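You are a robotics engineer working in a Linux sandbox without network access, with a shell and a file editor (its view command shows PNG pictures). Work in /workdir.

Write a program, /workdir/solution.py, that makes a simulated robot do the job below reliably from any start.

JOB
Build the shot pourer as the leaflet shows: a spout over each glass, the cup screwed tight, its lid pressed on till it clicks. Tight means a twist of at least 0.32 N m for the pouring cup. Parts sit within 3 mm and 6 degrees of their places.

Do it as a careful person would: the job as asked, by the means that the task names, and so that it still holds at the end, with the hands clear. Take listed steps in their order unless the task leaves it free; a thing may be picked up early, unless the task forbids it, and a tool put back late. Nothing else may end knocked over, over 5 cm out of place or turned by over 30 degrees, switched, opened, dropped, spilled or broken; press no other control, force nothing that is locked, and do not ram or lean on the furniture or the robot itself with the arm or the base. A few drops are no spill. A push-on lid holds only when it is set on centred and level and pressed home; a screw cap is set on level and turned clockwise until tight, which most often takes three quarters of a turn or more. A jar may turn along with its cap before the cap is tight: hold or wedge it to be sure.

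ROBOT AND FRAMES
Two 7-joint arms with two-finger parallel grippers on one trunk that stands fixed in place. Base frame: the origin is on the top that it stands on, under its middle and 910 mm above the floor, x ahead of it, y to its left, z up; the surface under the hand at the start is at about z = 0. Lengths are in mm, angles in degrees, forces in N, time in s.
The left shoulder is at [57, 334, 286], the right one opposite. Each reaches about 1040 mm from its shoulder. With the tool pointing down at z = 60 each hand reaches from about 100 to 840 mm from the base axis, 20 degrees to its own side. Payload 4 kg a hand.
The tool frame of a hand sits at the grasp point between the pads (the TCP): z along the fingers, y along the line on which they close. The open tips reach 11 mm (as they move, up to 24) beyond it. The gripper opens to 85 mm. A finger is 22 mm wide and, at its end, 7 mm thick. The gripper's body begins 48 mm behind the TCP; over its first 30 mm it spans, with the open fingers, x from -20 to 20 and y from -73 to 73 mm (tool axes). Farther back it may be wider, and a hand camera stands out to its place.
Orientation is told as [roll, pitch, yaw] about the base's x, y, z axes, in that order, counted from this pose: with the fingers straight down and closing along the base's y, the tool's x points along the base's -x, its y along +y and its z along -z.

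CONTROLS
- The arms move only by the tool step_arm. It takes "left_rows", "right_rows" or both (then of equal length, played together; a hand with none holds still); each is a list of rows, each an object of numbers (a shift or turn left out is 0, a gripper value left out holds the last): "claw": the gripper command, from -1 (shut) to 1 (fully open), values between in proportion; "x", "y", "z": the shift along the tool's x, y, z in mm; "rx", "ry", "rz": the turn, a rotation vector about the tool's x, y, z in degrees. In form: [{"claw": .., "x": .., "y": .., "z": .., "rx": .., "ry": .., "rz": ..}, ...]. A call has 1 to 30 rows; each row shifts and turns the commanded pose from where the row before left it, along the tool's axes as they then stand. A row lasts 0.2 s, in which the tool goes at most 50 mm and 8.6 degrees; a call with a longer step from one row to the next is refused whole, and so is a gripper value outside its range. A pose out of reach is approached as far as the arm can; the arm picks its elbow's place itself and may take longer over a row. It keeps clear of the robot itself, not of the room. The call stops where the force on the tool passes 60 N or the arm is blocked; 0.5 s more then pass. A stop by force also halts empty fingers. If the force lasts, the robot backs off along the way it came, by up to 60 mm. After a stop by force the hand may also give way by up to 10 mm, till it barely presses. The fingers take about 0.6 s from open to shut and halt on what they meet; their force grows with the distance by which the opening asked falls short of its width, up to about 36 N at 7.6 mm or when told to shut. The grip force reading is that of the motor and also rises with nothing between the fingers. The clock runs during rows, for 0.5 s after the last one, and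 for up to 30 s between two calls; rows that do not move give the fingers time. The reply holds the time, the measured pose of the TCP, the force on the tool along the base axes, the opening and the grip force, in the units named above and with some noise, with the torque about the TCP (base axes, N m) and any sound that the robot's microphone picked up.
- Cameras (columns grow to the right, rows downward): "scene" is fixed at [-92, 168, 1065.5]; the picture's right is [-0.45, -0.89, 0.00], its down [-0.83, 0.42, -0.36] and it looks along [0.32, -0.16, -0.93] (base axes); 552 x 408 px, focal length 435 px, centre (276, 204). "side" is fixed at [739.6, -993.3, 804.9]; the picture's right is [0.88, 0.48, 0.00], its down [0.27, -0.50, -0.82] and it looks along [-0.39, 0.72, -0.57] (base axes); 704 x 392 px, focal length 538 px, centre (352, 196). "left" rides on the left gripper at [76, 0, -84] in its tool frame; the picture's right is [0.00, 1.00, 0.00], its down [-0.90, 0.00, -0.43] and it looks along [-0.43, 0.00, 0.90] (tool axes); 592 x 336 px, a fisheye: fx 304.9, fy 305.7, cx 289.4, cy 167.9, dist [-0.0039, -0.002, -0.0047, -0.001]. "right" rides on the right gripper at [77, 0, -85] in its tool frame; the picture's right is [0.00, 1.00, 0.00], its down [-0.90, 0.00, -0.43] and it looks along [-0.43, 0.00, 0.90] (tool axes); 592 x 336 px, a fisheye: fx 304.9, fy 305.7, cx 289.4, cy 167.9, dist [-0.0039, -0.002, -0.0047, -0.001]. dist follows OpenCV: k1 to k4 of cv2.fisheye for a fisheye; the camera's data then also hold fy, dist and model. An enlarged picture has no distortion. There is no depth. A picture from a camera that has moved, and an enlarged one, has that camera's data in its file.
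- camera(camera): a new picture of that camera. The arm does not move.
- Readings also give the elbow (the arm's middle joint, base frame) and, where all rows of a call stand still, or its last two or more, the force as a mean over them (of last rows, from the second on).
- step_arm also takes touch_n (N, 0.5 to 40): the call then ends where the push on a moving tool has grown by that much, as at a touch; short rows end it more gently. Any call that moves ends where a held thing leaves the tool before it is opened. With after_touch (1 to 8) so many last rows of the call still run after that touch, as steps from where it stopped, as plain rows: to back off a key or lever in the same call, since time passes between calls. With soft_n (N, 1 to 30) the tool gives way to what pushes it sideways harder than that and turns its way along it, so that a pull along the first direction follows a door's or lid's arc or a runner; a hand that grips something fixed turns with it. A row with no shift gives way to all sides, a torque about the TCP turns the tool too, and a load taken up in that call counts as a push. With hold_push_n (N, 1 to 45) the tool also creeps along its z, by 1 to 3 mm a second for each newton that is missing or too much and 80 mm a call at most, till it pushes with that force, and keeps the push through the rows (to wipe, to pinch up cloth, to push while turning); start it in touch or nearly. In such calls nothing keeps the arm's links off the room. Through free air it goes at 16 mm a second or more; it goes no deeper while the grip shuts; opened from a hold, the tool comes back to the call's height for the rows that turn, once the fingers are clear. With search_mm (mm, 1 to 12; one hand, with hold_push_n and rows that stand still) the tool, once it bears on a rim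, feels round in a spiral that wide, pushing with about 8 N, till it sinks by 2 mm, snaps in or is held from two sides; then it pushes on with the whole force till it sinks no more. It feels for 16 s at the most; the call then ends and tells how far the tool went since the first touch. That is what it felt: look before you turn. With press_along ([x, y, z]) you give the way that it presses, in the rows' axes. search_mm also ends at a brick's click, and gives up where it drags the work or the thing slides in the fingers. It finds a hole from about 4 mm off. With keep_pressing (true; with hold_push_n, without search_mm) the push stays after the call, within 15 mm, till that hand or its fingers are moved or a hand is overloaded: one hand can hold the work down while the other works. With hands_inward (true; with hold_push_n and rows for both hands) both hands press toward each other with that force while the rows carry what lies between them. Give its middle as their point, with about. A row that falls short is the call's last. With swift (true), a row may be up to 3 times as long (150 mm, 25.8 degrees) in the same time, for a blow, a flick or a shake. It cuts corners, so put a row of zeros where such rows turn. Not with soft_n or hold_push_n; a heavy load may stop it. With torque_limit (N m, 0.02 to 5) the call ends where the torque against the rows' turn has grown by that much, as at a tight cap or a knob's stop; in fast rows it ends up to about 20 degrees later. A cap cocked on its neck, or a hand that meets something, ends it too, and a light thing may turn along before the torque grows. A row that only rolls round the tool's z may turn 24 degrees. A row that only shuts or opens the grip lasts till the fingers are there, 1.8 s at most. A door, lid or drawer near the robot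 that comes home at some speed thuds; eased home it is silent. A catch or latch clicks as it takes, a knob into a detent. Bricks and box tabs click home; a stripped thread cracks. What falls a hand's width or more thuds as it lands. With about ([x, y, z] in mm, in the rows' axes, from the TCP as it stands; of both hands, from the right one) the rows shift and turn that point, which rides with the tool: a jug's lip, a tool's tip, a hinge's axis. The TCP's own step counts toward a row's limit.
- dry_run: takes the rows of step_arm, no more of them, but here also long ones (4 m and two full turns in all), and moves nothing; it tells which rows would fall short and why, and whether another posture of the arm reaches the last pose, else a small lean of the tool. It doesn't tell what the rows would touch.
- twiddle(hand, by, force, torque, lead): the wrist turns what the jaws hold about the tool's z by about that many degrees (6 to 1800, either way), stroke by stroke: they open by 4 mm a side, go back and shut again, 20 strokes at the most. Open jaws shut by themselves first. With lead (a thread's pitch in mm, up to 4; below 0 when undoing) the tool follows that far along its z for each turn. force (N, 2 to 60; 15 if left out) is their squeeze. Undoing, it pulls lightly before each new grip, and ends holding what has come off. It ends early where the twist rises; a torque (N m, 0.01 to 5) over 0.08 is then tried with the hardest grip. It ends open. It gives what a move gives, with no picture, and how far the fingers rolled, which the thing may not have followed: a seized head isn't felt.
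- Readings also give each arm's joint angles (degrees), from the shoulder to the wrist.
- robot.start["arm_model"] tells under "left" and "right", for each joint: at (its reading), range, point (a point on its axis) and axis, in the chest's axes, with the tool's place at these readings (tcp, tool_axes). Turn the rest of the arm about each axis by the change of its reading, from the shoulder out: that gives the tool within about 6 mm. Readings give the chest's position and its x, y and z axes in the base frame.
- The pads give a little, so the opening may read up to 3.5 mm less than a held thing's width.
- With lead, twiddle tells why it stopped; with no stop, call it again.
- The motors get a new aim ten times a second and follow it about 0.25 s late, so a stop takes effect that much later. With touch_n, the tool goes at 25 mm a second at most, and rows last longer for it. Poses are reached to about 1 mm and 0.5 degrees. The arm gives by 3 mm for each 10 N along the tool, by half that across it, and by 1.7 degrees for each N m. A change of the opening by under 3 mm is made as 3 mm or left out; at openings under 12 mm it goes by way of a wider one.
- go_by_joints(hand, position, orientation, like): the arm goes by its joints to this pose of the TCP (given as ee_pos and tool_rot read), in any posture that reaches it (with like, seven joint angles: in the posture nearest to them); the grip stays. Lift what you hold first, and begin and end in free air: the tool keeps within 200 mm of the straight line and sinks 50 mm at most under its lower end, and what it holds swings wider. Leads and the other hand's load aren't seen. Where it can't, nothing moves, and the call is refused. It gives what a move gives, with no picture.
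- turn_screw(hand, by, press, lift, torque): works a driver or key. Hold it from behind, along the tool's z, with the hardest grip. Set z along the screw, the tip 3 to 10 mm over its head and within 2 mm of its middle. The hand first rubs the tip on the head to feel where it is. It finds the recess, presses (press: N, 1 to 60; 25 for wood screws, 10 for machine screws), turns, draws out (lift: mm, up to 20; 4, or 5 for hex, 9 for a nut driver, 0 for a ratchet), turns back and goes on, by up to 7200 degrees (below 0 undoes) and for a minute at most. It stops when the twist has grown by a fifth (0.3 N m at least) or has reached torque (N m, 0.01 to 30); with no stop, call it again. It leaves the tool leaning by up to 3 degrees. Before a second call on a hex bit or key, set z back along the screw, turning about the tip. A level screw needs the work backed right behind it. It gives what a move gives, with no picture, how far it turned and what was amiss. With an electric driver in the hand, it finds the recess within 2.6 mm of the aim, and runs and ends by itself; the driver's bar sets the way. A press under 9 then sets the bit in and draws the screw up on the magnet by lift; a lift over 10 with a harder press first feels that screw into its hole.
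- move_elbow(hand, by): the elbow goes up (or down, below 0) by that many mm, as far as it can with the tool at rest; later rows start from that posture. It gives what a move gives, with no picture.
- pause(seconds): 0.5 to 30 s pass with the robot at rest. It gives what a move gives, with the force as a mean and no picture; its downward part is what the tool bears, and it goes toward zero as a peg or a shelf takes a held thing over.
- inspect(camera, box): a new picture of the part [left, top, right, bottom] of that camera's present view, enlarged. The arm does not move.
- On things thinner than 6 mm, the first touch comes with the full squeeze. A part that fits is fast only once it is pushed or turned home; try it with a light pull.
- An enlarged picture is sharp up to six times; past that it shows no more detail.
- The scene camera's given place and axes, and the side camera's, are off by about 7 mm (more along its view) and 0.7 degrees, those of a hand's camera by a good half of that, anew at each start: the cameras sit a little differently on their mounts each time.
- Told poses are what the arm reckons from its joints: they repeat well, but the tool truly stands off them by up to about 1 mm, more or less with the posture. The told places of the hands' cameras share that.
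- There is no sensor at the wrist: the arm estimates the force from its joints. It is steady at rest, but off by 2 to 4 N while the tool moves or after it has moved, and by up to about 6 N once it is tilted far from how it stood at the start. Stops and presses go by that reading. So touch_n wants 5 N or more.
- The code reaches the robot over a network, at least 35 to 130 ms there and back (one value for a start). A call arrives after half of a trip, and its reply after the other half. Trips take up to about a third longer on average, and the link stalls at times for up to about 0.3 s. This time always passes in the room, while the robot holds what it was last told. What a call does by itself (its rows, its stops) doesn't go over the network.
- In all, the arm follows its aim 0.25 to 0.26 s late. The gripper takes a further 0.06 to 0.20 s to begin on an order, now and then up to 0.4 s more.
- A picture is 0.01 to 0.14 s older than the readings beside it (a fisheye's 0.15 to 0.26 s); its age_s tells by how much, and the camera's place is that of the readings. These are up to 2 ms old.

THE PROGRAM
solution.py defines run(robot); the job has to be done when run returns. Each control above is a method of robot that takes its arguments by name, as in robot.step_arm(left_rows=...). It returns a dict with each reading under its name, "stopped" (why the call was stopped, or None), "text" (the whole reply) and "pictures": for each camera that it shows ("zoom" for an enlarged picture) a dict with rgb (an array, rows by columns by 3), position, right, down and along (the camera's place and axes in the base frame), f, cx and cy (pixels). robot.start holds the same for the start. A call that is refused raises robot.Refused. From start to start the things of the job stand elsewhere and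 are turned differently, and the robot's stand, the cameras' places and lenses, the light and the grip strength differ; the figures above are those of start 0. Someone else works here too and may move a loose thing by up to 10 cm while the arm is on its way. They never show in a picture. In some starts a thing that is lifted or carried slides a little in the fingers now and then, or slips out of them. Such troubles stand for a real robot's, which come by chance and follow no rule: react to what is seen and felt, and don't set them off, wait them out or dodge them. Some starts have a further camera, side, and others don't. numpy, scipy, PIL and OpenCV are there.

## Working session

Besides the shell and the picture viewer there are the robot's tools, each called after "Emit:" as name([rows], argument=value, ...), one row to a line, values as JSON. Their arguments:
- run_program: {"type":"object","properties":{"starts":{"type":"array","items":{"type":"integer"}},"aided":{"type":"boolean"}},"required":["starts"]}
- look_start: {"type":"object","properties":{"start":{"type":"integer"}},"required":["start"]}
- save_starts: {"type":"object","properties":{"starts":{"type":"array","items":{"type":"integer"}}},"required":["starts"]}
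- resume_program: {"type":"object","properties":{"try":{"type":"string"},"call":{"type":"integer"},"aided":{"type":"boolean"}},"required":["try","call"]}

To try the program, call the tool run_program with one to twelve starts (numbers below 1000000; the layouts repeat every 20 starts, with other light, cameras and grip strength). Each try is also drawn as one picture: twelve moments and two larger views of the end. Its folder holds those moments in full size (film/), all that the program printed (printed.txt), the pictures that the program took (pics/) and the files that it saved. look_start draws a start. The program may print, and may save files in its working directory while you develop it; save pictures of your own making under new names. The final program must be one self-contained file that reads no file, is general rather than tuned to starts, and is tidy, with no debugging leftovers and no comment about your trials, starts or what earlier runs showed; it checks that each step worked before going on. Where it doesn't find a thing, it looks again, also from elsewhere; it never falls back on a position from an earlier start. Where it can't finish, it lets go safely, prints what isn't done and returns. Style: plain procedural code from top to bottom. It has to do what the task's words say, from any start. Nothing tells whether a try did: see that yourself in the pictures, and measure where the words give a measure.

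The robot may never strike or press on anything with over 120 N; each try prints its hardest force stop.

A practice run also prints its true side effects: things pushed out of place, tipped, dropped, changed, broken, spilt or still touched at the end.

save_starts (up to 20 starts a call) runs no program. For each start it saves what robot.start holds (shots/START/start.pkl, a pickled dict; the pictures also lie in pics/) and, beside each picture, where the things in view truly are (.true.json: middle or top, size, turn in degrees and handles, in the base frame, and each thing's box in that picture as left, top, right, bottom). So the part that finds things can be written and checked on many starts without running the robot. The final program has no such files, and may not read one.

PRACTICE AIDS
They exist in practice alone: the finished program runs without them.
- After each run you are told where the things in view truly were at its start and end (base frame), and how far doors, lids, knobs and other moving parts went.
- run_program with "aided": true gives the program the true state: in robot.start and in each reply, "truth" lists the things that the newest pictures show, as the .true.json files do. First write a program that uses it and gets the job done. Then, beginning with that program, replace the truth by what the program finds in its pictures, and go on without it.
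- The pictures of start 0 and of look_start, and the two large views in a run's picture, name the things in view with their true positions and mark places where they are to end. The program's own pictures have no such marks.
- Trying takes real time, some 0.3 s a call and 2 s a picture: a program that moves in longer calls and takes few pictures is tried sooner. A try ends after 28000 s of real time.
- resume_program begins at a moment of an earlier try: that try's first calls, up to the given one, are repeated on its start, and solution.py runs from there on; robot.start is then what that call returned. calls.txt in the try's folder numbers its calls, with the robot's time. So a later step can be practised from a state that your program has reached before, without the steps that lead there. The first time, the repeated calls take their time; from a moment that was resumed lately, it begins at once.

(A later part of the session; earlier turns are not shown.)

```bash
cd /workdir && ls && wc -l src/*.py
```

```text
__pycache__
build.sh
c1.py
c2.py
c3.py
c4.py
c5.py
c6.py
c7.py
c8.py
c9.py
cal0.pkl
cal_s.pkl
dev.py
g1.py
g2.py
g3.py
mont.py
pics
pm.py
r9.sh
runs
shots
solution.py
src
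start0
sv.py
v
x1.py
x2.py
x3.py
xlib.py
   18 src/05_debug.py
   69 src/10_geom.py
  102 src/20_mesh.py
  121 src/30_fit.py
  207 src/35_find.py
  225 src/40_motion.py
  131 src/50_look.py
  139 src/60_plan.py
  169 src/70_work.py
   19 src/90_run.py
 1200 total
```

```bash
cd /workdir && cat src/05_debug.py src/10_geom.py src/20_mesh.py src/30_fit.py
```

```text
import pickle,time
KIND={'marble base':'base','walnut column':'column','brass hub':'hub','shot glass':'glass','copper spout':'spout','pouring cup':'cup'}
DBG={'n':0,'truth':[],'cell':None}
def trace(*a):
    c=DBG['cell']
    open('trace.txt','a').write(f"{c['reading']['clock'] if c else 0:.0f} p{DBG['n']} "+' '.join(str(x) for x in a).replace('np.float64','')+'\n')
def keep(cell,hand,picture,pose,reply):
    DBG['cell']=cell;DBG['n']+=1;DBG['truth']=reply.get('truth',[])
    pickle.dump(dict(pic=picture,hand=hand,tool=pose,truth=DBG['truth'],cell={k:v for k,v in cell.items() if k!='robot'}),open(f"p{DBG['n']}.pkl",'wb'))
def error(cell,part):
    if 'kind' not in part:return ''
    p=SHAPES[part['kind']]['skin'][:,:3];m=carry(part['pose'],(p.min(0)+p.max(0))/2)
    c=[t for t in DBG['truth'] if KIND.get(t['name'])==part['kind']]
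    if not c:return f"{m.round()} t{lean(part['pose']):.0f}"
    t=min(c,key=lambda t:length(m-t['centre']))
    return f"e{(m-t['centre']).round(1)} t{lean(part['pose']):.0f}/{t['tilt']}"
def state(cell,hand,goal,name):
    r=cell['reading'];trace('  '+name,(tool(cell,hand)[:3,3]-goal[:3,3]).round(1),r[hand+'_contact_force'],r[hand+'_ft_torque'],r['stopped'],{k:v for k,v in r.items() if 'sound' in k or 'hear' in k})
import functools

import cv2
import numpy as np
from scipy.optimize import least_squares
from scipy.spatial.transform import Rotation


# ---------------------------------------------------------------- frames (4 x 4, mm, degrees)

def shift(x=0.0, y=0.0, z=0.0):
    frame = np.eye(4)
    frame[:3, 3] = x, y, z
    return frame


def turn(x=0.0, y=0.0, z=0.0):
    """The frame that is turned by this rotation vector."""
    frame = np.eye(4)
    frame[:3, :3] = cv2.Rodrigues(np.radians([x, y, z]))[0]
    return frame


def nudge(six):
    return shift(*six[:3]) @ turn(*six[3:])


def inverse(frame):
    back = np.eye(4)
    back[:3, :3] = frame[:3, :3].T
    back[:3, 3] = -frame[:3, :3].T @ frame[:3, 3]
    return back


def carry(frame, points):
    return np.asarray(points, float) @ frame[:3, :3].T + frame[:3, 3]


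def turn_of(frame):
    return Rotation.from_matrix(frame[:3, :3]).as_rotvec(degrees=True)


def heading(vector):
    return np.degrees(np.arctan2(vector[1], vector[0]))


def lean(frame):
    """The angle between a frame's z and the vertical."""
    return np.degrees(np.arccos(np.clip(frame[2, 2], -1, 1)))


def wrap(angle, period=360):
    return (angle + period / 2) % period - period / 2


def length(vector):
    return np.linalg.norm(vector, axis=-1)


def unit(vector):
    return vector / (length(vector)[..., None] + 1e-12)


def gap(one, other):
    """How far two frames are apart, in mm and in degrees."""
    between = inverse(one) @ other
    return length(between[:3, 3]), length(turn_of(between))


# ---------------------------------------------------------------- shapes

PLAIN, GOLD, COPPER = 0, 1, 2


def lathe(profile, sides=36, frame=np.eye(4), tint=PLAIN, skip=(), spacing=2.5, clear=False):
    """A body from its (radius, height) profile, which runs outward, up and inward again.

    With few sides it is a prism, the radius being that of its flats, one of which faces x.
    Its edges are points, each with its direction, the normals of its two faces, whether it is sharp, and the
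    tint by which the body stands out. Corners of the profile named in skip give no edge. Its skin is points
    all over it, with their normals and tint. A clear body hides nothing."""
    profile = np.array(profile, float)
    angles = (np.arange(sides + 1) - 0.5) * 2 * np.pi / sides
    radii = profile[:, :1] / np.cos(np.pi / sides)
    grid = carry(frame, np.dstack([radii * np.cos(angles), radii * np.sin(angles), profile[:, 1:] + 0 * angles]))
    faces = np.stack([grid[:-1, :-1], grid[:-1, 1:], grid[1:, 1:], grid[1:, :-1]], axis=2)
    normals = unit(np.cross(faces[:, :, 2] - faces[:, :, 0], faces[:, :, 3] - faces[:, :, 1]))
    edges, skin = [], []
    for i, (radius, height) in enumerate(profile):
        lines = []
        if radius > 0 and i not in skip:
            lines.append((grid[i, :-1], grid[i, 1:], normals[max(i - 1, 0)], normals[min(i, len(faces) - 1)], True))
        if i < len(faces) and abs(profile[i + 1, 1] - height) > 1.6:
            lines.append((grid[i, :-1], grid[i + 1, :-1], np.roll(normals[i], 1, axis=0), normals[i], sides <= 6))
        for start, end, one, other, sharp in lines:
            count = max(1, round(length(end[0] - start[0]) / spacing))
            for share in (np.arange(count) + 0.5) / count:
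                edges.append(np.column_stack([start + share * (end - start), unit(end - start), one, other,
                                              np.full((sides, 2), (sharp, tint))]))
    for lower, upper, facing in zip(grid, grid[1:], normals):
        for loop in np.linspace(lower, upper, int(length(upper - lower).max() / spacing) + 2):
            places = np.linspace(0, sides, int(length(np.diff(loop, axis=0)).sum() / spacing) + 1, endpoint=False)
            skin.append(np.column_stack([*(np.interp(places, range(sides + 1), column) for column in loop.T),
                                         facing[places.astype(int)], np.full(len(places), tint)]))
    return {"edges": np.vstack(edges), "faces": faces.reshape(-1, 4, 3)[:0 if clear else None], "skin": np.vstack(skin)}


def joined(*bodies):
    return {key: np.concatenate([body[key] for body in bodies]) for key in bodies[0]}


def block(frame, size, **options):
    """A box that stands on the frame's origin."""
    stretch = np.diag([size[0] / 2, size[1] / 2, 1, 1])
    return lathe([(0, 0), (1, 0), (1, size[2]), (0, size[2])], 4, frame @ stretch, **options)


def pipe(*corners, radius):
    """A copper tube through these (x, z) corners."""
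    return joined(*(lathe([(radius, 0), (radius, np.hypot(x1 - x0, z1 - z0))], 16,
                          shift(x0, 0, z0) @ turn(y=heading((z1 - z0, x1 - x0))), COPPER, skip=(0, 1), spacing=2)
                    for (x0, z0), (x1, z1) in zip(corners, corners[1:])))


SIX = [turn(z=60 * k) for k in range(6)]
RINGS = [side @ shift(98.1, 0, 18.7) for side in SIX]
PEGS = [side @ shift(44.4, 0, 19.5) for side in SIX]
SHAPES = {
    "base": joined(
        lathe([(125, 0), (125, 18.7), (0, 18.7)], 96, skip=(0,), spacing=5.5),
        lathe([(19.1, 18.7), (19.1, 40), (13.15, 40), (13.15, 18.7)], 6, tint=GOLD, skip=(0, 3)),
        *(lathe([(21.26, 0), (21.26, 5.1), (17.54, 5.1), (17.54, 0)], 36, ring, GOLD, (0, 3)) for ring in RINGS)),
    "column": lathe([(0, 0), (11.5, 0), (13, 1.5), (13, 73.5), (11.5, 75), (0, 75)], 6, tint=COPPER, skip=(1, 4)),
    "hub": joined(
        lathe([(19.1, 0), (19.1, 15.8)], 6, tint=GOLD, skip=(1,)),
        lathe([(0, 15.8), (60, 15.8), (60, 19.5), (0, 19.5)], 72, tint=GOLD, skip=(1,)),
        lathe([(13, 19.5), (13, 41.8), (5, 41.8), (5, 48.5), (4, 51), (0, 51)], skip=(0, 2, 3)),
        *(block(peg, (9, 9, 12.8), skip=(1,), spacing=2) for peg in PEGS)),
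    "glass": joined(
        lathe([(21, 50), (22.3, 55), (19.75, 55), (19.4, 50), (21, 50)], 48, tint=GOLD, skip=(3, 4)),
        lathe([(16.85, 0), (20.7, 50)], 48, skip=(1,), clear=True)),
    "spout": joined(
        lathe([(4.86, 1.5), (4.86, 0), (8.85, 0), (8.85, 19.3), (0, 19.3)], 4, tint=COPPER, skip=(0,), spacing=1.7),
        pipe((8.85, 15), (47, 13.5), (52, 12.6), (54.2, 7.5), (54.2, 0), radius=3.35)),
    "cup": joined(
        lathe([(0, 0), (54, 0), (54, 3.8), (28.1, 3.8), (28.1, 15.2), (0, 15.2)], 72, tint=GOLD, skip=(1, 3)),
        lathe([(28, 15.2), (28, 96), (25, 96), (25, 15.2)], 48, skip=(0, 3), spacing=3, clear=True)),
    "lid": joined(
        lathe([(0, 0), (22.9, 0), (24.4, 1.5), (24.4, 8)], 48, tint=COPPER, skip=(2, 3)),
        lathe([(0, 8), (28.8, 8), (28.8, 12.3), (0, 12.3)], 48, tint=COPPER, skip=(1,)),
        lathe([(0, 21.5), (10.85, 21.5), (10.85, 32.5), (8.85, 34.5), (0, 34.5)], tint=GOLD, skip=(1, 3))),
}
BOARD = (554, 901, 9)
LEAFLET = block(shift(76, 0, 7) @ turn(y=-60) @ shift(150, 0, -3), (300, 420, 3), skip=(1,), spacing=6)
DESK = joined(block(shift(z=-9), BOARD, skip=(1,), spacing=12), LEAFLET)


def tip(opening):
    """How far the fingertips reach beyond the TCP."""
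    return np.sqrt(57.15 ** 2 - (opening / 2 - 5.5) ** 2) - 33.15


def finger_faces(opening):
    """The faces, in the tool's frame, by which the gripper blocks its own camera's view."""
    pad = shift(0, opening / 2 + 3.25, tip(opening) - 1) @ turn(y=180)
    boxes = [(pad, (22, 6.5, 37)), (pad @ shift(0, 3, 19) @ turn(x=-8), (26, 15, 60)),
             (pad @ shift(0, 30, 42), (30, 44, 40)), (shift(0, 36, -62) @ turn(y=180), (44, 74, 40))]
    faces = np.concatenate([block(*box, spacing=99)["faces"] for box in boxes])
    return np.concatenate([faces, carry(turn(z=180), faces)])


# ---------------------------------------------------------------- fitting shapes to pictures

def told_frame(picture):
    frame = shift(*picture["position"])
    axes = np.column_stack([picture[key] for key in ("right", "down", "along")])
    frame[:3, :3] = Rotation.from_matrix(axes).as_matrix()
    return frame


def prepare(picture, frame, fingers):
    """A view: a picture's slopes and tints, with its camera's true frame and the fingers that stand in it."""
    rgb = picture["rgb"].astype(np.float32)
    smooth = cv2.GaussianBlur(np.sqrt(rgb + 4), (0, 0), 1.0)
    stressed = 2.5 * smooth - 1.5 * smooth.mean(axis=2, keepdims=True)
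    dx, dy = (cv2.Sobel(stressed, cv2.CV_32F, *order, scale=1 / 8) for order in ((1, 0), (0, 1)))
    red, green, blue = np.log(cv2.GaussianBlur(rgb, (0, 0), 1.0) + 22).transpose(2, 0, 1)
    hue = red - green - 0.7 * (green - blue) + 0.035
    tints = np.clip(np.dstack([0 * hue, np.minimum(-hue, green - blue - 0.14), hue]) / 0.18, -0.2, 1.5)
    return {"frame": frame, "f": picture["f"], "centre": np.array([picture["cx"], picture["cy"]]) - 0.5,
            "size": np.array(hue.shape[::-1]), "fingers": fingers, "dx": dx, "dy": dy, "tints": tints,
            "grain": max(0.02, float(np.percentile(length(dx[::4, ::4]), 35)))}


def project(view, points):
    seen = carry(inverse(view["frame"]), points)
    return view["f"] * seen[..., :2] / np.maximum(seen[..., 2:], 1) + view["centre"]


def sample(image, pixels):
    pixels = pixels.astype(np.float32)
    return cv2.remap(image, pixels[..., 0], pixels[..., 1], cv2.INTER_LINEAR, borderMode=cv2.BORDER_REPLICATE)


def hidden(eye, points, faces):
    """Which points have one of these four-cornered faces between them and the eye."""
    corners = (faces - eye).astype(np.float32)
    normals = np.cross(corners[:, 2] - corners[:, 0], corners[:, 3] - corners[:, 1])
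    depths = np.sum(normals * corners[:, 0], axis=1)
    corners, normals, depths = corners[depths < 0], normals[depths < 0], depths[depths < 0]
    rays = (points - eye).astype(np.float32)
    covered = (rays - 1.2 * unit(rays)) @ normals.T < depths
    for k in range(4):
        covered &= rays @ np.cross(corners[:, k], corners[:, (k + 1) % 4]).T <= 0
    return covered.any(axis=1)


def visible_edges(view, shape, pose, screens=()):
    """The edge samples of a shape that a view shows; screens are faces that stand in the way.

    Each has a point, a direction, the way out across it, a weight and, on the shape's outline, a tint."""
    eye = carry(inverse(pose), view["frame"][:3, 3])
    edges = shape["edges"]
    facing = np.array([np.sum(edges[:, k:k + 3] * (eye - edges[:, :3]), axis=1) > 0 for k in (6, 9)])
    pixels = project(view, carry(pose, edges[:, :3]))
    inside = np.all((pixels > 5) & (pixels < view["size"] - 6), axis=1)
    edges = edges[inside & facing.any(axis=0) & ((edges[:, 12] > 0) | ~facing.all(axis=0))]
    edges = edges[::len(edges) // 500 + 1]
    faces = np.concatenate([shape["faces"], *(carry(inverse(pose), s) for s in (view["fingers"], *screens))])
    edges = edges[~hidden(eye, edges[:, :3], faces)]
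    across = np.cross(edges[:, 3:6], unit(edges[:, :3] - eye))
    out = unit(across) * np.sign(np.sum(across * (edges[:, 6:9] + edges[:, 9:12]), axis=1, keepdims=True) + 1e-9)
    tints = edges[:, 13] * ~hidden(eye, 3 * (edges[:, :3] + 1.5 * out) - 2 * eye, shape["faces"])
    return np.column_stack([edges[:, :6], out, length(across) * np.where(tints > 0, 1, 0.7), tints])


def find_edges(view, edges, pose, reach):
    """For each sample: its pixel, its normal, the offset to the best edge nearby, that edge's strength."""
    points = carry(pose, edges[:, :3])
    pixels = project(view, points)
    along, out = (project(view, points + 0.1 * edges[:, k:k + 3] @ pose[:3, :3].T) - pixels for k in (3, 6))
    along = unit(along)
    normals = unit(out - along * np.sum(out * along, axis=1, keepdims=True))
    steps = np.arange(-np.ceil(2 * reach) - 2, np.ceil(2 * reach) + 3)
    spots = pixels[:, None] + steps[:, None] * normals[:, None]
    dx, dy, tints = (sum(sample(view[key], spots + k * along[:, None]) for k in (-2, 0, 2)) / 3
                     for key in ("dx", "dy", "tints"))
    across = length(dx * normals[:, None, :1] + dy * normals[:, None, 1:])
    lengthwise = length(dx * along[:, None, :1] + dy * along[:, None, 1:])
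    before, middle, after = across[:, :-2], across[:, 1:-1], across[:, 2:]
    strength = np.maximum(middle - 1.5 * lengthwise[:, 1:-1], 0) / view["grain"]
    strength = strength ** 2 / (strength ** 2 + 9) * ((middle >= before) & (middle > after))
    rows = np.arange(len(edges))
    tint = tints[rows, :, edges[:, 10].astype(int)]
    strength *= np.where(edges[:, 10:] > 0, np.clip(0.5 + (tint[:, :-2] - tint[:, 2:]) / 0.15, 0.1, 1), 1)
    offsets = steps[1:-1] + np.clip((after - before) / (2 * (2 * middle - before - after) + 1e-9), -0.5, 0.5)
    best = np.argmax(strength * middle ** 0.3 * np.exp(-0.5 * (offsets / reach) ** 2), axis=1)
    return pixels, normals, offsets[rows, best], strength[rows, best]


def fit(shape, pose, views, spread, reach=3.0, screens=(), pivot=None):
    """Moves a shape till its edges lie on those of the views; gives its pose and the share that matches.

    spread tells how far the pose may be off along and about the axes of pivot (its own, if there is none);
    reach is the first search width in mm."""
    pivot = pose if pivot is None else pivot
    spread, offset, total = np.array(spread, float), inverse(pivot) @ pose, np.zeros(6)
    trials = [inverse(offset) @ nudge(0.01 * axis) @ offset for axis in np.eye(6)]
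    for number, width in enumerate(np.geomspace(reach, 0.35, 12)):
        if number % 4 == 0:
            shown = [(view, visible_edges(view, shape, pose, screens)) for view in views]
            shown = [(view, edges) for view, edges in shown if len(edges) > 8]
        if not shown:
            return pose, 0.0
        table = []
        for view, edges in shown:
            size = length(carry(pose, edges[:, :3].mean(axis=0)) - view["frame"][:3, 3]) / view["f"]
            pixels, normals, offsets, strengths = find_edges(view, edges, pose, max(1.2, width / size))
            moved = np.array([project(view, carry(pose @ trial, edges[:, :3])) - pixels for trial in trials])
            table.append([offsets * size, strengths, edges[:, 9], np.full(len(edges), size),
                          *np.sum(moved * normals, axis=2) * size / 0.01])
        offsets, strengths, weights, sizes, *slopes = np.hstack(table)
        slopes, step, blur = np.array(slopes), np.zeros(6), np.hypot(width, 0.7 * sizes)
        for soft in (1.0, 0.7, 0.5, 0.5):
            trust = 2 * weights * strengths / (1 + ((offsets - step @ slopes) / (soft * blur)) ** 2) ** 2 / (0.5 + blur) ** 2
            step = np.linalg.solve(slopes * trust @ slopes.T + np.diag(spread ** -2),
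                                   slopes @ (trust * offsets) - total / spread ** 2)
        total += step
        pose = pivot @ nudge(total) @ offset
    return pose, float(np.average(strengths * np.exp(-0.5 * ((offsets - step @ slopes) / blur) ** 2), weights=weights))
```

```bash
cd /workdir && cat src/35_find.py src/40_motion.py
```

```text
# ---------------------------------------------------------------- finding the parts

GRID, CORNER, CELLS = 2.5, np.array([-80, -340]), (440, 680)
GROUND = np.dstack((np.mgrid[:CELLS[0], :CELLS[1]] + CORNER[:, None, None]) * GRID)
TINTS = {"base": GOLD, "hub": GOLD, "cup": GOLD, "glass": GOLD, "column": COPPER, "spout": COPPER, "lid": COPPER}
TINTED = {kind: shape["skin"][shape["skin"][:, 6] == TINTS[kind]] for kind, shape in SHAPES.items()}
SYMMETRY = {"base": 60, "column": 60, "hub": 60, "spout": 360, "glass": 0, "cup": 0, "lid": 0}
TIPPED = {"column": [turn(y=90)], "glass": [turn(y=84)], "cup": [turn(y=106)], "lid": [turn(y=129)],
          "spout": [turn(x=90), turn(x=-90), turn(x=180)], "hub": [turn(y=18)]}
COUNTS = {"column": 1, "hub": 1, "glass": 6, "spout": 6, "cup": 1, "lid": 1}
MATCH = 0.42


def points_of(part):
    return carry(part["pose"], SHAPES[part["kind"]]["skin"][:, :3])


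def faces_of(parts):
    return [carry(part["pose"], SHAPES[part["kind"]]["faces"]) for part in parts]


def middle(part):
    points = carry(part["pose"], SHAPES[part["kind"]]["skin"][::9, :3])
    return (points.min(axis=0) + points.max(axis=0)) / 2


def stood(kind, attitude):
    """The pose in which a part, turned so, rests with its middle over the origin."""
    part = {"kind": kind, "pose": attitude}
    return shift(*-middle(part)[:2], -points_of(part)[:, 2].min()) @ attitude


def ways_to_rest(kind):
    upright = [turn(z=yaw) for yaw in range(0, SYMMETRY[kind] or 1, 5 if kind == "base" else 15)]
    yaws = range(0, 360, 45 if kind in ("hub", "cup", "lid") else 15)
    tipped = [turn(z=yaw) @ attitude for attitude in TIPPED.get(kind, ()) for yaw in yaws]
    return [stood(kind, attitude) for attitude in upright + tipped]


RESTS = {kind: ways_to_rest(kind) for kind in SHAPES}


def cast(view, points, level):
    """The cells of the ground grid in front of which a view sees these points."""
    eye = view["frame"][:3, 3]
    rays = points - eye
    return np.round((eye[:2] + rays[:, :2] * (level - eye[2]) / np.minimum(rays[:, 2:], -1)) / GRID).astype(int) - CORNER


def floor_at(desk, points):
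    """The height of the board, or of the counter beside it, under these points."""
    on_board = np.all(abs(carry(inverse(desk), points)[..., :2]) < np.divide(BOARD[:2], 2), axis=-1)
    return desk[2, 3] - BOARD[2] * ~on_board


def likelihood(pose):
    """Parts lie on their side less often than they stand, and seldom upside down."""
    return np.interp(lean(pose), (20, 95, 105), (1, 0.97, 0.8))


def grounded(part, view, desk):
    """A part, slid along its line of sight till it rests on the board or the counter."""
    points, ray = points_of(part), part["pose"][:3, 3] - view["frame"][:3, 3]
    height = np.percentile(points[:, 2] - floor_at(desk, points), 2)
    return dict(part, pose=shift(*-height * ray / ray[2]) @ part["pose"])


def hints(view, kinds, desk, explained=()):
    """Rough poses of parts of one tint, from those patches of it in a view that no known points explain."""
    level = desk[2, 3] + 15
    pixels = project(view, np.dstack([GROUND, np.full(CELLS, level)]))
    tinted = sample(cv2.GaussianBlur(view["tints"][..., TINTS[kinds[0]]], (0, 0), 0.8), pixels).clip(max=1)
    marked = (tinted > 0.12) & (tinted > cv2.blur(tinted, (7, 7)) + 0.08)
    marked &= (abs(GROUND[..., 1] - desk[1, 3]) < BOARD[1] / 2 + 110) & (abs(GROUND[..., 0] - 350) < 370)
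    known = np.zeros(CELLS, np.uint8)
    for points in explained:
        known[tuple(np.clip(cast(view, points, level), 0, np.subtract(CELLS, 1)).T)] = 1
    free = np.all((pixels > 0) & (pixels < view["size"] - 1), axis=2) & (cv2.dilate(known, np.ones((4, 4))) == 0)
    tinted *= free
    tiles, counts = np.unique(np.argwhere(marked & free) // 24, axis=0, return_counts=True)
    found = []
    for tile in tiles[counts > 8]:
        for kind in kinds:
            answers = []
            for rest in RESTS[kind]:
                pose = shift(*(tile * 24 + 12 + CORNER) * GRID, desk[2, 3]) @ rest
                cells = cast(view, carry(pose, TINTED[kind][:, :3]), level)
                low, high = cells.min(axis=0) - 2, cells.max(axis=0) + 3
                if min(low) < 20 or max(high + 20 - CELLS) > 0:
                    continue
                inside = np.zeros(high - low, np.float32)
                inside[tuple((cells - low).T)] = 0.2
                inside[tuple((cells - low)[TINTED[kind][:, 3:6] @ pose[2, :3] > 0.5].T)] = 1
                around = (cv2.dilate(inside, np.ones((5, 5))) > 0).astype(np.float32) - (inside > 0)
                answer = cv2.matchTemplate(tinted[low[0] - 20:high[0] + 20, low[1] - 20:high[1] + 20],
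                                           inside / inside.sum() - around / around.sum(), cv2.TM_CCORR)
                best = np.array(np.unravel_index(answer.argmax(), answer.shape)) - 20
                if abs(best).max() < 20 and answer.max() > (0.12 if kind in ("glass", "base") else 0.2):
                    answers.append({"kind": kind, "pose": shift(*best * GRID, 0) @ pose,
                                    "score": answer.max() * inside.sum() ** 0.25 * likelihood(pose)})
            found += [grounded(hint, view, desk) for hint in sorted(answers, key=lambda hint: -hint["score"])[:5]]
    return found


def share_shown(view, part, screens=()):
    """The share of a part that lies within a view, with nothing in front of it."""
    points = points_of(part)[::23]
    pixels = project(view, points)
    inside = np.all((pixels > 0) & (pixels < view["size"]), axis=1)
    return np.mean(inside & ~hidden(view["frame"][:3, 3], points, np.concatenate([view["fingers"], *screens])))


def tint_match(view, part):
    """How well a part's tinted skin covers a patch of its tint in a view, and is covered by it: 0 to 1."""
    skin = TINTED[part["kind"]]
    points = carry(part["pose"], skin[:, :3])
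    pixels = project(view, points).round().astype(int)
    inside = np.all((pixels >= 0) & (pixels < view["size"]), axis=1)
    lit = inside & (skin[:, 3:6] @ part["pose"][2, :3] > 0.5)
    if not lit.any():
        return 0.0
    blank = np.ones(view["size"][::-1], np.uint8)
    blank[pixels[inside, 1], pixels[inside, 0]] = 0
    away = cv2.distanceTransform(blank, cv2.DIST_L2, 3) * length(points[0] - view["frame"][:3, 3]) / view["f"]
    tints = view["tints"][..., TINTS[part["kind"]]]
    own = tints[pixels[lit, 1], pixels[lit, 0]]
    ground, tint = np.median(tints[(away > 3) & (away < 12)]), np.percentile(own, 75)
    limit = ground + max(0.35 * (tint - ground), 0.1)
    return np.mean(own > limit) * np.sum((tints > limit) & (away < 2)) / (1 + np.sum((tints > limit) & (away < 12)))


def variants(part):
    """Poses that look much like the part's own from above."""
    pose = part["pose"]
    if part["kind"] == "spout":
        about = [turn(x=angle) for angle in (90, 180, 270)] + [turn(y=angle) for angle in (-10, 10)]
        return [pose @ shift(24, 0, 11) @ spin @ shift(-24, 0, -11) for spin in about]
    if part["kind"] in ("hub", "column"):
        return [pose @ turn(z=angle) for angle in (-20, -10, 10, 20, 30)]
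    return []


def measured(part, views, others, count):
    """A loose part, fitted anew to so many of the views that show it best."""
    screens = faces_of([other for other in others if length(middle(other) - middle(part)) < 150])
    shares = [share_shown(view, part, screens) for view in views]
    ranks = np.argsort([length(view["frame"][:3, 3] - middle(part)) / (share + 0.01) for view, share in zip(views, shares)])
    views = [views[k] for k in ranks[:count] if shares[k] > 0.6]
    shape, near = SHAPES[part["kind"]], 3 if count > 1 else 1.5
    pose, score = fit(shape, part["pose"], views, (near, near, near, 2 * near, 2 * near, 6), 4.0, screens)
    for first in (part["pose"], pose):
        if lean(first) < 7:
            level = shift(*first[:3, 3]) @ turn(z=heading(first[:3, 0]))
            level, level_score = fit(shape, level, views, (3, 3, near / 2, 0.01, 0.01, 6), 4.0, screens)
            if level_score > score - (0.04 if lean(pose) > 0.5 else 0):
                pose, score = level, level_score
    part = {"kind": part["kind"], "pose": pose}
    tint = max((tint_match(view, part) for view in views), default=0)
    return dict(part, score=np.sqrt(score * tint) * likelihood(pose),dbg=(round(score,2),round(float(tint),2)))


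def best_of(rivals, views, others, count):
    """The best fit among these rough parts and, while that gets better, among its variants."""
    best = {"score": -1}
    for _ in range(4):
        better = max((measured(rival, views, others, count) for rival in rivals), key=lambda part: part["score"], default=best)
        if better["score"] < best["score"] + 0.01:
            break
        best = better
        rivals = [best] + [dict(best, pose=pose) for pose in variants(best)]
    return best


def alike(one, other):
    return length(middle(one) - middle(other)) < 5 and gap(one["pose"], other["pose"])[1] < 10


def overlap(one, other):
    """Whether two parts, seen from above, claim the same ground."""
    cells = [set(map(tuple, (points_of(part)[:, :2] // 4).tolist())) for part in (one, other)]
    return len(cells[0] & cells[1]) > 0.2 * min(map(len, cells))


def recognise(views, desk, known, count):
    """The parts that these views show besides the known ones, the large kinds first."""
    found = []
    for kinds in (("hub", "cup"), ("lid", "column", "spout"), ("glass",)):
        explained = [carry(desk, LEAFLET["skin"][:, :3])] + [
            carry(part["pose"], TINTED[part["kind"]][:, :3]) if part["kind"] in ("base", "glass") else points_of(part)
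            for part in known + found]
        rough = sorted((hint for view in views for hint in hints(view, kinds, desk, explained)),
                       key=lambda hint: -hint["score"])
        while rough:
            near = [length(middle(hint) - middle(rough[0])) < 25 for hint in rough]
            rivals = []
            for hint in (hint for hint, close in zip(rough, near) if close):
                sure = [part for part in known + found if part["kind"] == hint["kind"] and part["score"] > 0.6]
                same = [rival for rival in rivals if rival["kind"] == hint["kind"]]
                if len(sure) < COUNTS[hint["kind"]] and len(same) < 4 and not any(alike(hint, rival) for rival in same):
                    rivals.append(hint)
            rough = [hint for hint, close in zip(rough, near) if not close]
            best = best_of(rivals, views, known + found, count)
            if best["score"] > MATCH and all(best["score"] > part["score"] for part in found if overlap(best, part)):
                found = [part for part in found if not overlap(best, part)] + [best]
    return found


# ---------------------------------------------------------------- moving the arms

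DOWN = np.diag([-1.0, 1.0, -1.0, 1.0])
SIDE = {"left": 1, "right": -1}
UPPER_ARM, FOREARM, WRIST = 421.0, 314.0, 310.0
CLUTTER_HEIGHT = 250


def note(cell, reply):
    if "clock" in reply:
        cell["reading"] = reply
    return reply


def tool(cell, hand):
    """The measured pose of a hand."""
    reading = cell["reading"]
    pose = shift(*reading[hand + "_ee_pos"])
    pose[:3, :3] = Rotation.from_euler("xyz", reading[hand + "_tool_rot"], degrees=True).as_matrix()
    return pose @ DOWN


def hand_at(point, yaw, pitch=0.0):
    return shift(*point) @ turn(z=yaw) @ turn(y=pitch) @ DOWN


def raised(pose, by):
    return shift(z=by) @ pose


def at_height(pose, height):
    return raised(pose, height - pose[2, 3])


def arm_terms(cell, hand, pose):
    """A pose as the arm sees it: the wrist's radius and bearing, the height, the tool's tilt and its roll."""
    upright = pose @ DOWN
    axis = np.cross((0, 0, 1), upright[:3, 2])
    tilt = unit(axis) * lean(upright)
    wrist = carry(pose, (0, 0, -WRIST)) - cell["shoulder"][hand]
    roll = heading((turn(*-tilt) @ upright)[:3, 0]) - heading(wrist)
    return np.array([length(wrist[:2]), heading(wrist), pose[2, 3], *tilt[:2], (SIDE[hand] * roll + 15) % 360 - 15])


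def arc(cell, hand, start, goal):
    """Poses from start to goal, round the shoulder and never through the end of the wrist's travel."""
    first, last = arm_terms(cell, hand, start), arm_terms(cell, hand, goal)
    if gap(start, cell["aim"][hand])[1] < 1:
        rolled = 165 - cell["reading"][hand + "_joint angles"][6]
        first[5] = rolled + wrap(first[5] - rolled)
    if abs(wrap(last[5] - first[5])) < 12:
        last[5] = first[5] + wrap(last[5] - first[5])
    for count in range(1, 200):
        poses = []
        for radius, bearing, height, tilt_x, tilt_y, roll in np.linspace(first, last, count + 1):
            pose = turn(tilt_x, tilt_y) @ turn(z=bearing + SIDE[hand] * roll) @ DOWN
            wrist = cell["shoulder"][hand] + carry(turn(z=bearing), (radius, 0, 0))
            poses.append(shift(*(wrist + WRIST * pose[:3, 2])[:2], height) @ pose)
        if all(np.less(gap(one, other), (45, 8.4)).all() for one, other in zip(poses, poses[1:])):
            return poses[1:]


def line(start, goal, step=40.0):
    """Poses along the straight line from start to goal."""
    millimetres, degrees = gap(start, goal)
    count = int(max(millimetres / step, degrees / 8)) + 1
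    way, spin = goal[:3, 3] - start[:3, 3], turn_of(inverse(start) @ goal)
    return [shift(*way * k / count) @ start @ turn(*spin * k / count) for k in range(1, count + 1)]


def rows_for(start, poses):
    rows = []
    for one, other in zip([start] + poses, poses):
        step = inverse(one) @ other
        rows.append(dict(zip(("x", "y", "z", "rx", "ry", "rz"), map(float, [*step[:3, 3], *turn_of(step)]))))
    return rows


def follow(cell, hand, poses, rest=0, **options):
    """Moves a hand through these poses and stands still for some rows; tells whether it got to the last pose."""
    rows = rows_for(cell["aim"][hand], poses + poses[-1:] * rest)
    for first in range(0, len(rows), 30):
        reply = note(cell, cell["robot"].step_arm(**{hand + "_rows": rows[first:first + 30]}, **options))
        if reply["stopped"]:
            break
    reached = tool(cell, hand)
    arrived = not reply["stopped"] and np.less(gap(reached, poses[-1]), (5, 2.5)).all()
    lag = inverse(poses[-1]) @ reached
    cell["aim"][hand] = poses[-1] @ nudge(0.5 * np.r_[lag[:3, 3], turn_of(lag)]) if arrived else reached
    return arrived


def set_fingers(cell, hand, opening):
    """Opens or shuts the fingers; gives the opening that they come to."""
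    rows = [{"claw": float(np.clip(opening / 42.5 - 1, -1, 1))}]
    return note(cell, cell["robot"].step_arm(**{hand + "_rows": rows}))[hand + "_opening"]


def in_reach(cell, hand, poses):
    """Whether the arm can go through these poses from where it is."""
    picked = [poses[k] for k in np.unique(np.linspace(0, len(poses) - 1, 30).round().astype(int))]
    try:
        reply = cell["robot"].dry_run(**{hand + "_rows": rows_for(cell["aim"][hand], picked)})
    except cell["robot"].Refused:
        return False
    trace('dry',hand,poses[-1][:3,3].round(),reply["text"][:300]) if "fall short" in reply["text"] else 0
    return "fall short" not in reply["text"]


def strain(cell, hand, pose):
    """How awkward a pose is for an arm; endless where it can't take it."""
    wrist = carry(pose, (0, 0, -WRIST)) - cell["shoulder"][hand]
    span, tilt = length(wrist), lean(pose @ DOWN)
    if not 255 < span < 715 or length(wrist[:2]) < 160 or tilt > 70:
        return np.inf
    slope = np.arcsin(wrist[2] / span) + np.arccos((UPPER_ARM ** 2 + span ** 2 - FOREARM ** 2) / (2 * UPPER_ARM * span))
    elbow = UPPER_ARM * np.r_[np.cos(slope) * unit(wrist[:2]), np.sin(slope)]
    bend = np.degrees(np.arccos(np.clip((wrist - elbow) @ pose[:3, 2] / FOREARM, -1, 1)))
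    roll = arm_terms(cell, hand, pose)[5]
    if bend > 105 or not 15 < roll < 320:
        return np.inf
    return (tilt + 0.5 * max(0, 300 - span, span - 640) + 0.5 * max(0, 50 - roll, roll - 285)
            + 0.1 * max(0, -SIDE[hand] * pose[1, 3]))


# ---------------------------------------------------------------- keeping clear of things

def cells_of(points):
    return tuple(np.clip(np.round(points[:, :2] / GRID).astype(int) - CORNER, 0, np.subtract(CELLS, 1)).T)


def height_maps(cell, without=None):
    """Over the ground grid: the heights that nothing may go under, and those that it should stay over."""
    things = np.zeros(CELLS, np.float32)
    clouds = [points_of(part) for part in cell["built"] + cell["loose"] if part is not without]
    for points in clouds + [carry(cell["desk"], LEAFLET["skin"][:, :3])]:
        np.maximum.at(things, cells_of(points), points[:, 2])
    things[abs(GROUND[..., 1] - cell["desk"][1, 3]) > BOARD[1] / 2 + 95] = CLUTTER_HEIGHT
    things[length(GROUND) < 55] = 1000
    for shoulder in cell["shoulder"].values():
        things[length(GROUND - shoulder[:2]) < 50] = shoulder[2] + 60
    floor = floor_at(cell["desk"], np.dstack([GROUND, np.zeros(CELLS)])).astype(np.float32)
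    tight = cv2.dilate(np.maximum(things, floor), np.ones((3, 3))) + 1
    roomy = cv2.dilate(things, cv2.getStructuringElement(cv2.MORPH_ELLIPSE, (13, 13)))
    return tight, np.maximum(tight, (roomy + 15) * (roomy > 0))


def box_points(x, y, z, spacing):
    """Points all over a box with these ranges, and over its mirror image across the tool's x."""
    ranges = [np.linspace(*span, int((span[1] - span[0]) / spacing) + 2) for span in (x, y, z)]
    grid = np.stack(np.meshgrid(*ranges, indexing="ij"), axis=-1)
    shell = np.ones(grid.shape[:3], bool)
    shell[1:-1, 1:-1, 1:-1] = False
    return np.vstack([grid[shell], grid[shell] * (1, -1, 1)])


@functools.lru_cache(None)
def hand_points(*openings):
    """Points all over the gripper, its cameras and the wrist, with the fingers at each of these openings."""
    boxes = [((-20, 20), (0, 74), (-110, -50), 10), ((-46, 46), (0, 46), (-330, -78), 16),
             ((45, 102), (0, 22), (-115, -76), 10), ((-66, -38), (0, 28), (-125, -83), 10),
             ((0, 88), (0, 53), (-168, -136), 14)]
    for opening in openings:
        side, end = opening / 2, tip(opening)
        boxes += [((-11, 11), (side, side + 7), (end - 19, end), 4), ((-13, 13), (side, side + 15), (end - 44, end - 19), 5),
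                  ((-20, 20), (side, side + 32), (-52, end - 42), 8)]
    return np.vstack([box_points(*box) for box in boxes])


def crowding(maps, pose, points):
    """How near these points of a tool at this pose come to things; endless where they would touch."""
    points = carry(pose, points)
    cells = cells_of(points)
    if np.any(points[:, 2] < maps[0][cells]):
        return np.inf
    return 4 * np.sqrt(np.sum(points[:, 2] < maps[1][cells]))


def route(cell, hand, goal, maps):
    """A way to a pose: straight up, across as low as is safe, and straight down. None where there is no way."""
    start, held = cell["aim"][hand], cell["held"]
    points = hand_points(round(cell["reading"][hand + "_opening"]))
    if held and held["hand"] == hand:
        points = np.vstack([points, points_of(held)[::3]])
    ways = []
    for height in np.arange(max(start[2, 3], goal[2, 3]), 560, 25):
        up, over = at_height(start, height), at_height(goal, height)
        across = arc(cell, hand, up, over)
        between = [pose for one, other in zip([up] + across, across) for pose in line(one, other, 12)]
        cost = max(crowding(maps, raised(pose, -12), points) for pose in between)
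        ways.append((cost + 0.2 * height, line(start, up) + across + line(over, goal)))
        if cost == 0:
            break
    cost, way = min(ways, key=lambda way: way[0], default=(np.inf, None))
    return way if cost < np.inf else None


def parking(hand):
    return hand_at((340, SIDE[hand] * 480, 400), SIDE[hand] * 90)


def make_room(cell, hand):
    """Sends the other hand out of this one's way."""
    other = "left" if hand == "right" else "right"
    if gap(cell["aim"][other], parking(other))[0] > 20:
        go(cell, other, route(cell, other, parking(other), height_maps(cell)))


def go(cell, hand, way, **options):
    if way is None or not follow(cell, hand, way, **{"rest": 2, **options}):
        raise RuntimeError(f"the {hand} hand did not get where it was sent ({cell['reading'].get('stopped')})")


def travel(cell, hand, *goals):
    """Takes a hand to the first of these poses that it can reach; gives that pose's number."""
    make_room(cell, hand)
    maps = height_maps(cell)
    for number, goal in enumerate(goals):
        way = route(cell, hand, goal, maps) if strain(cell, hand, goal) < np.inf else None
        if way and in_reach(cell, hand, way):
            go(cell, hand, way)
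            return number
    raise RuntimeError(f"the {hand} hand has no way to {goals[0][:3, 3].round() if goals else 'its work'}")
```

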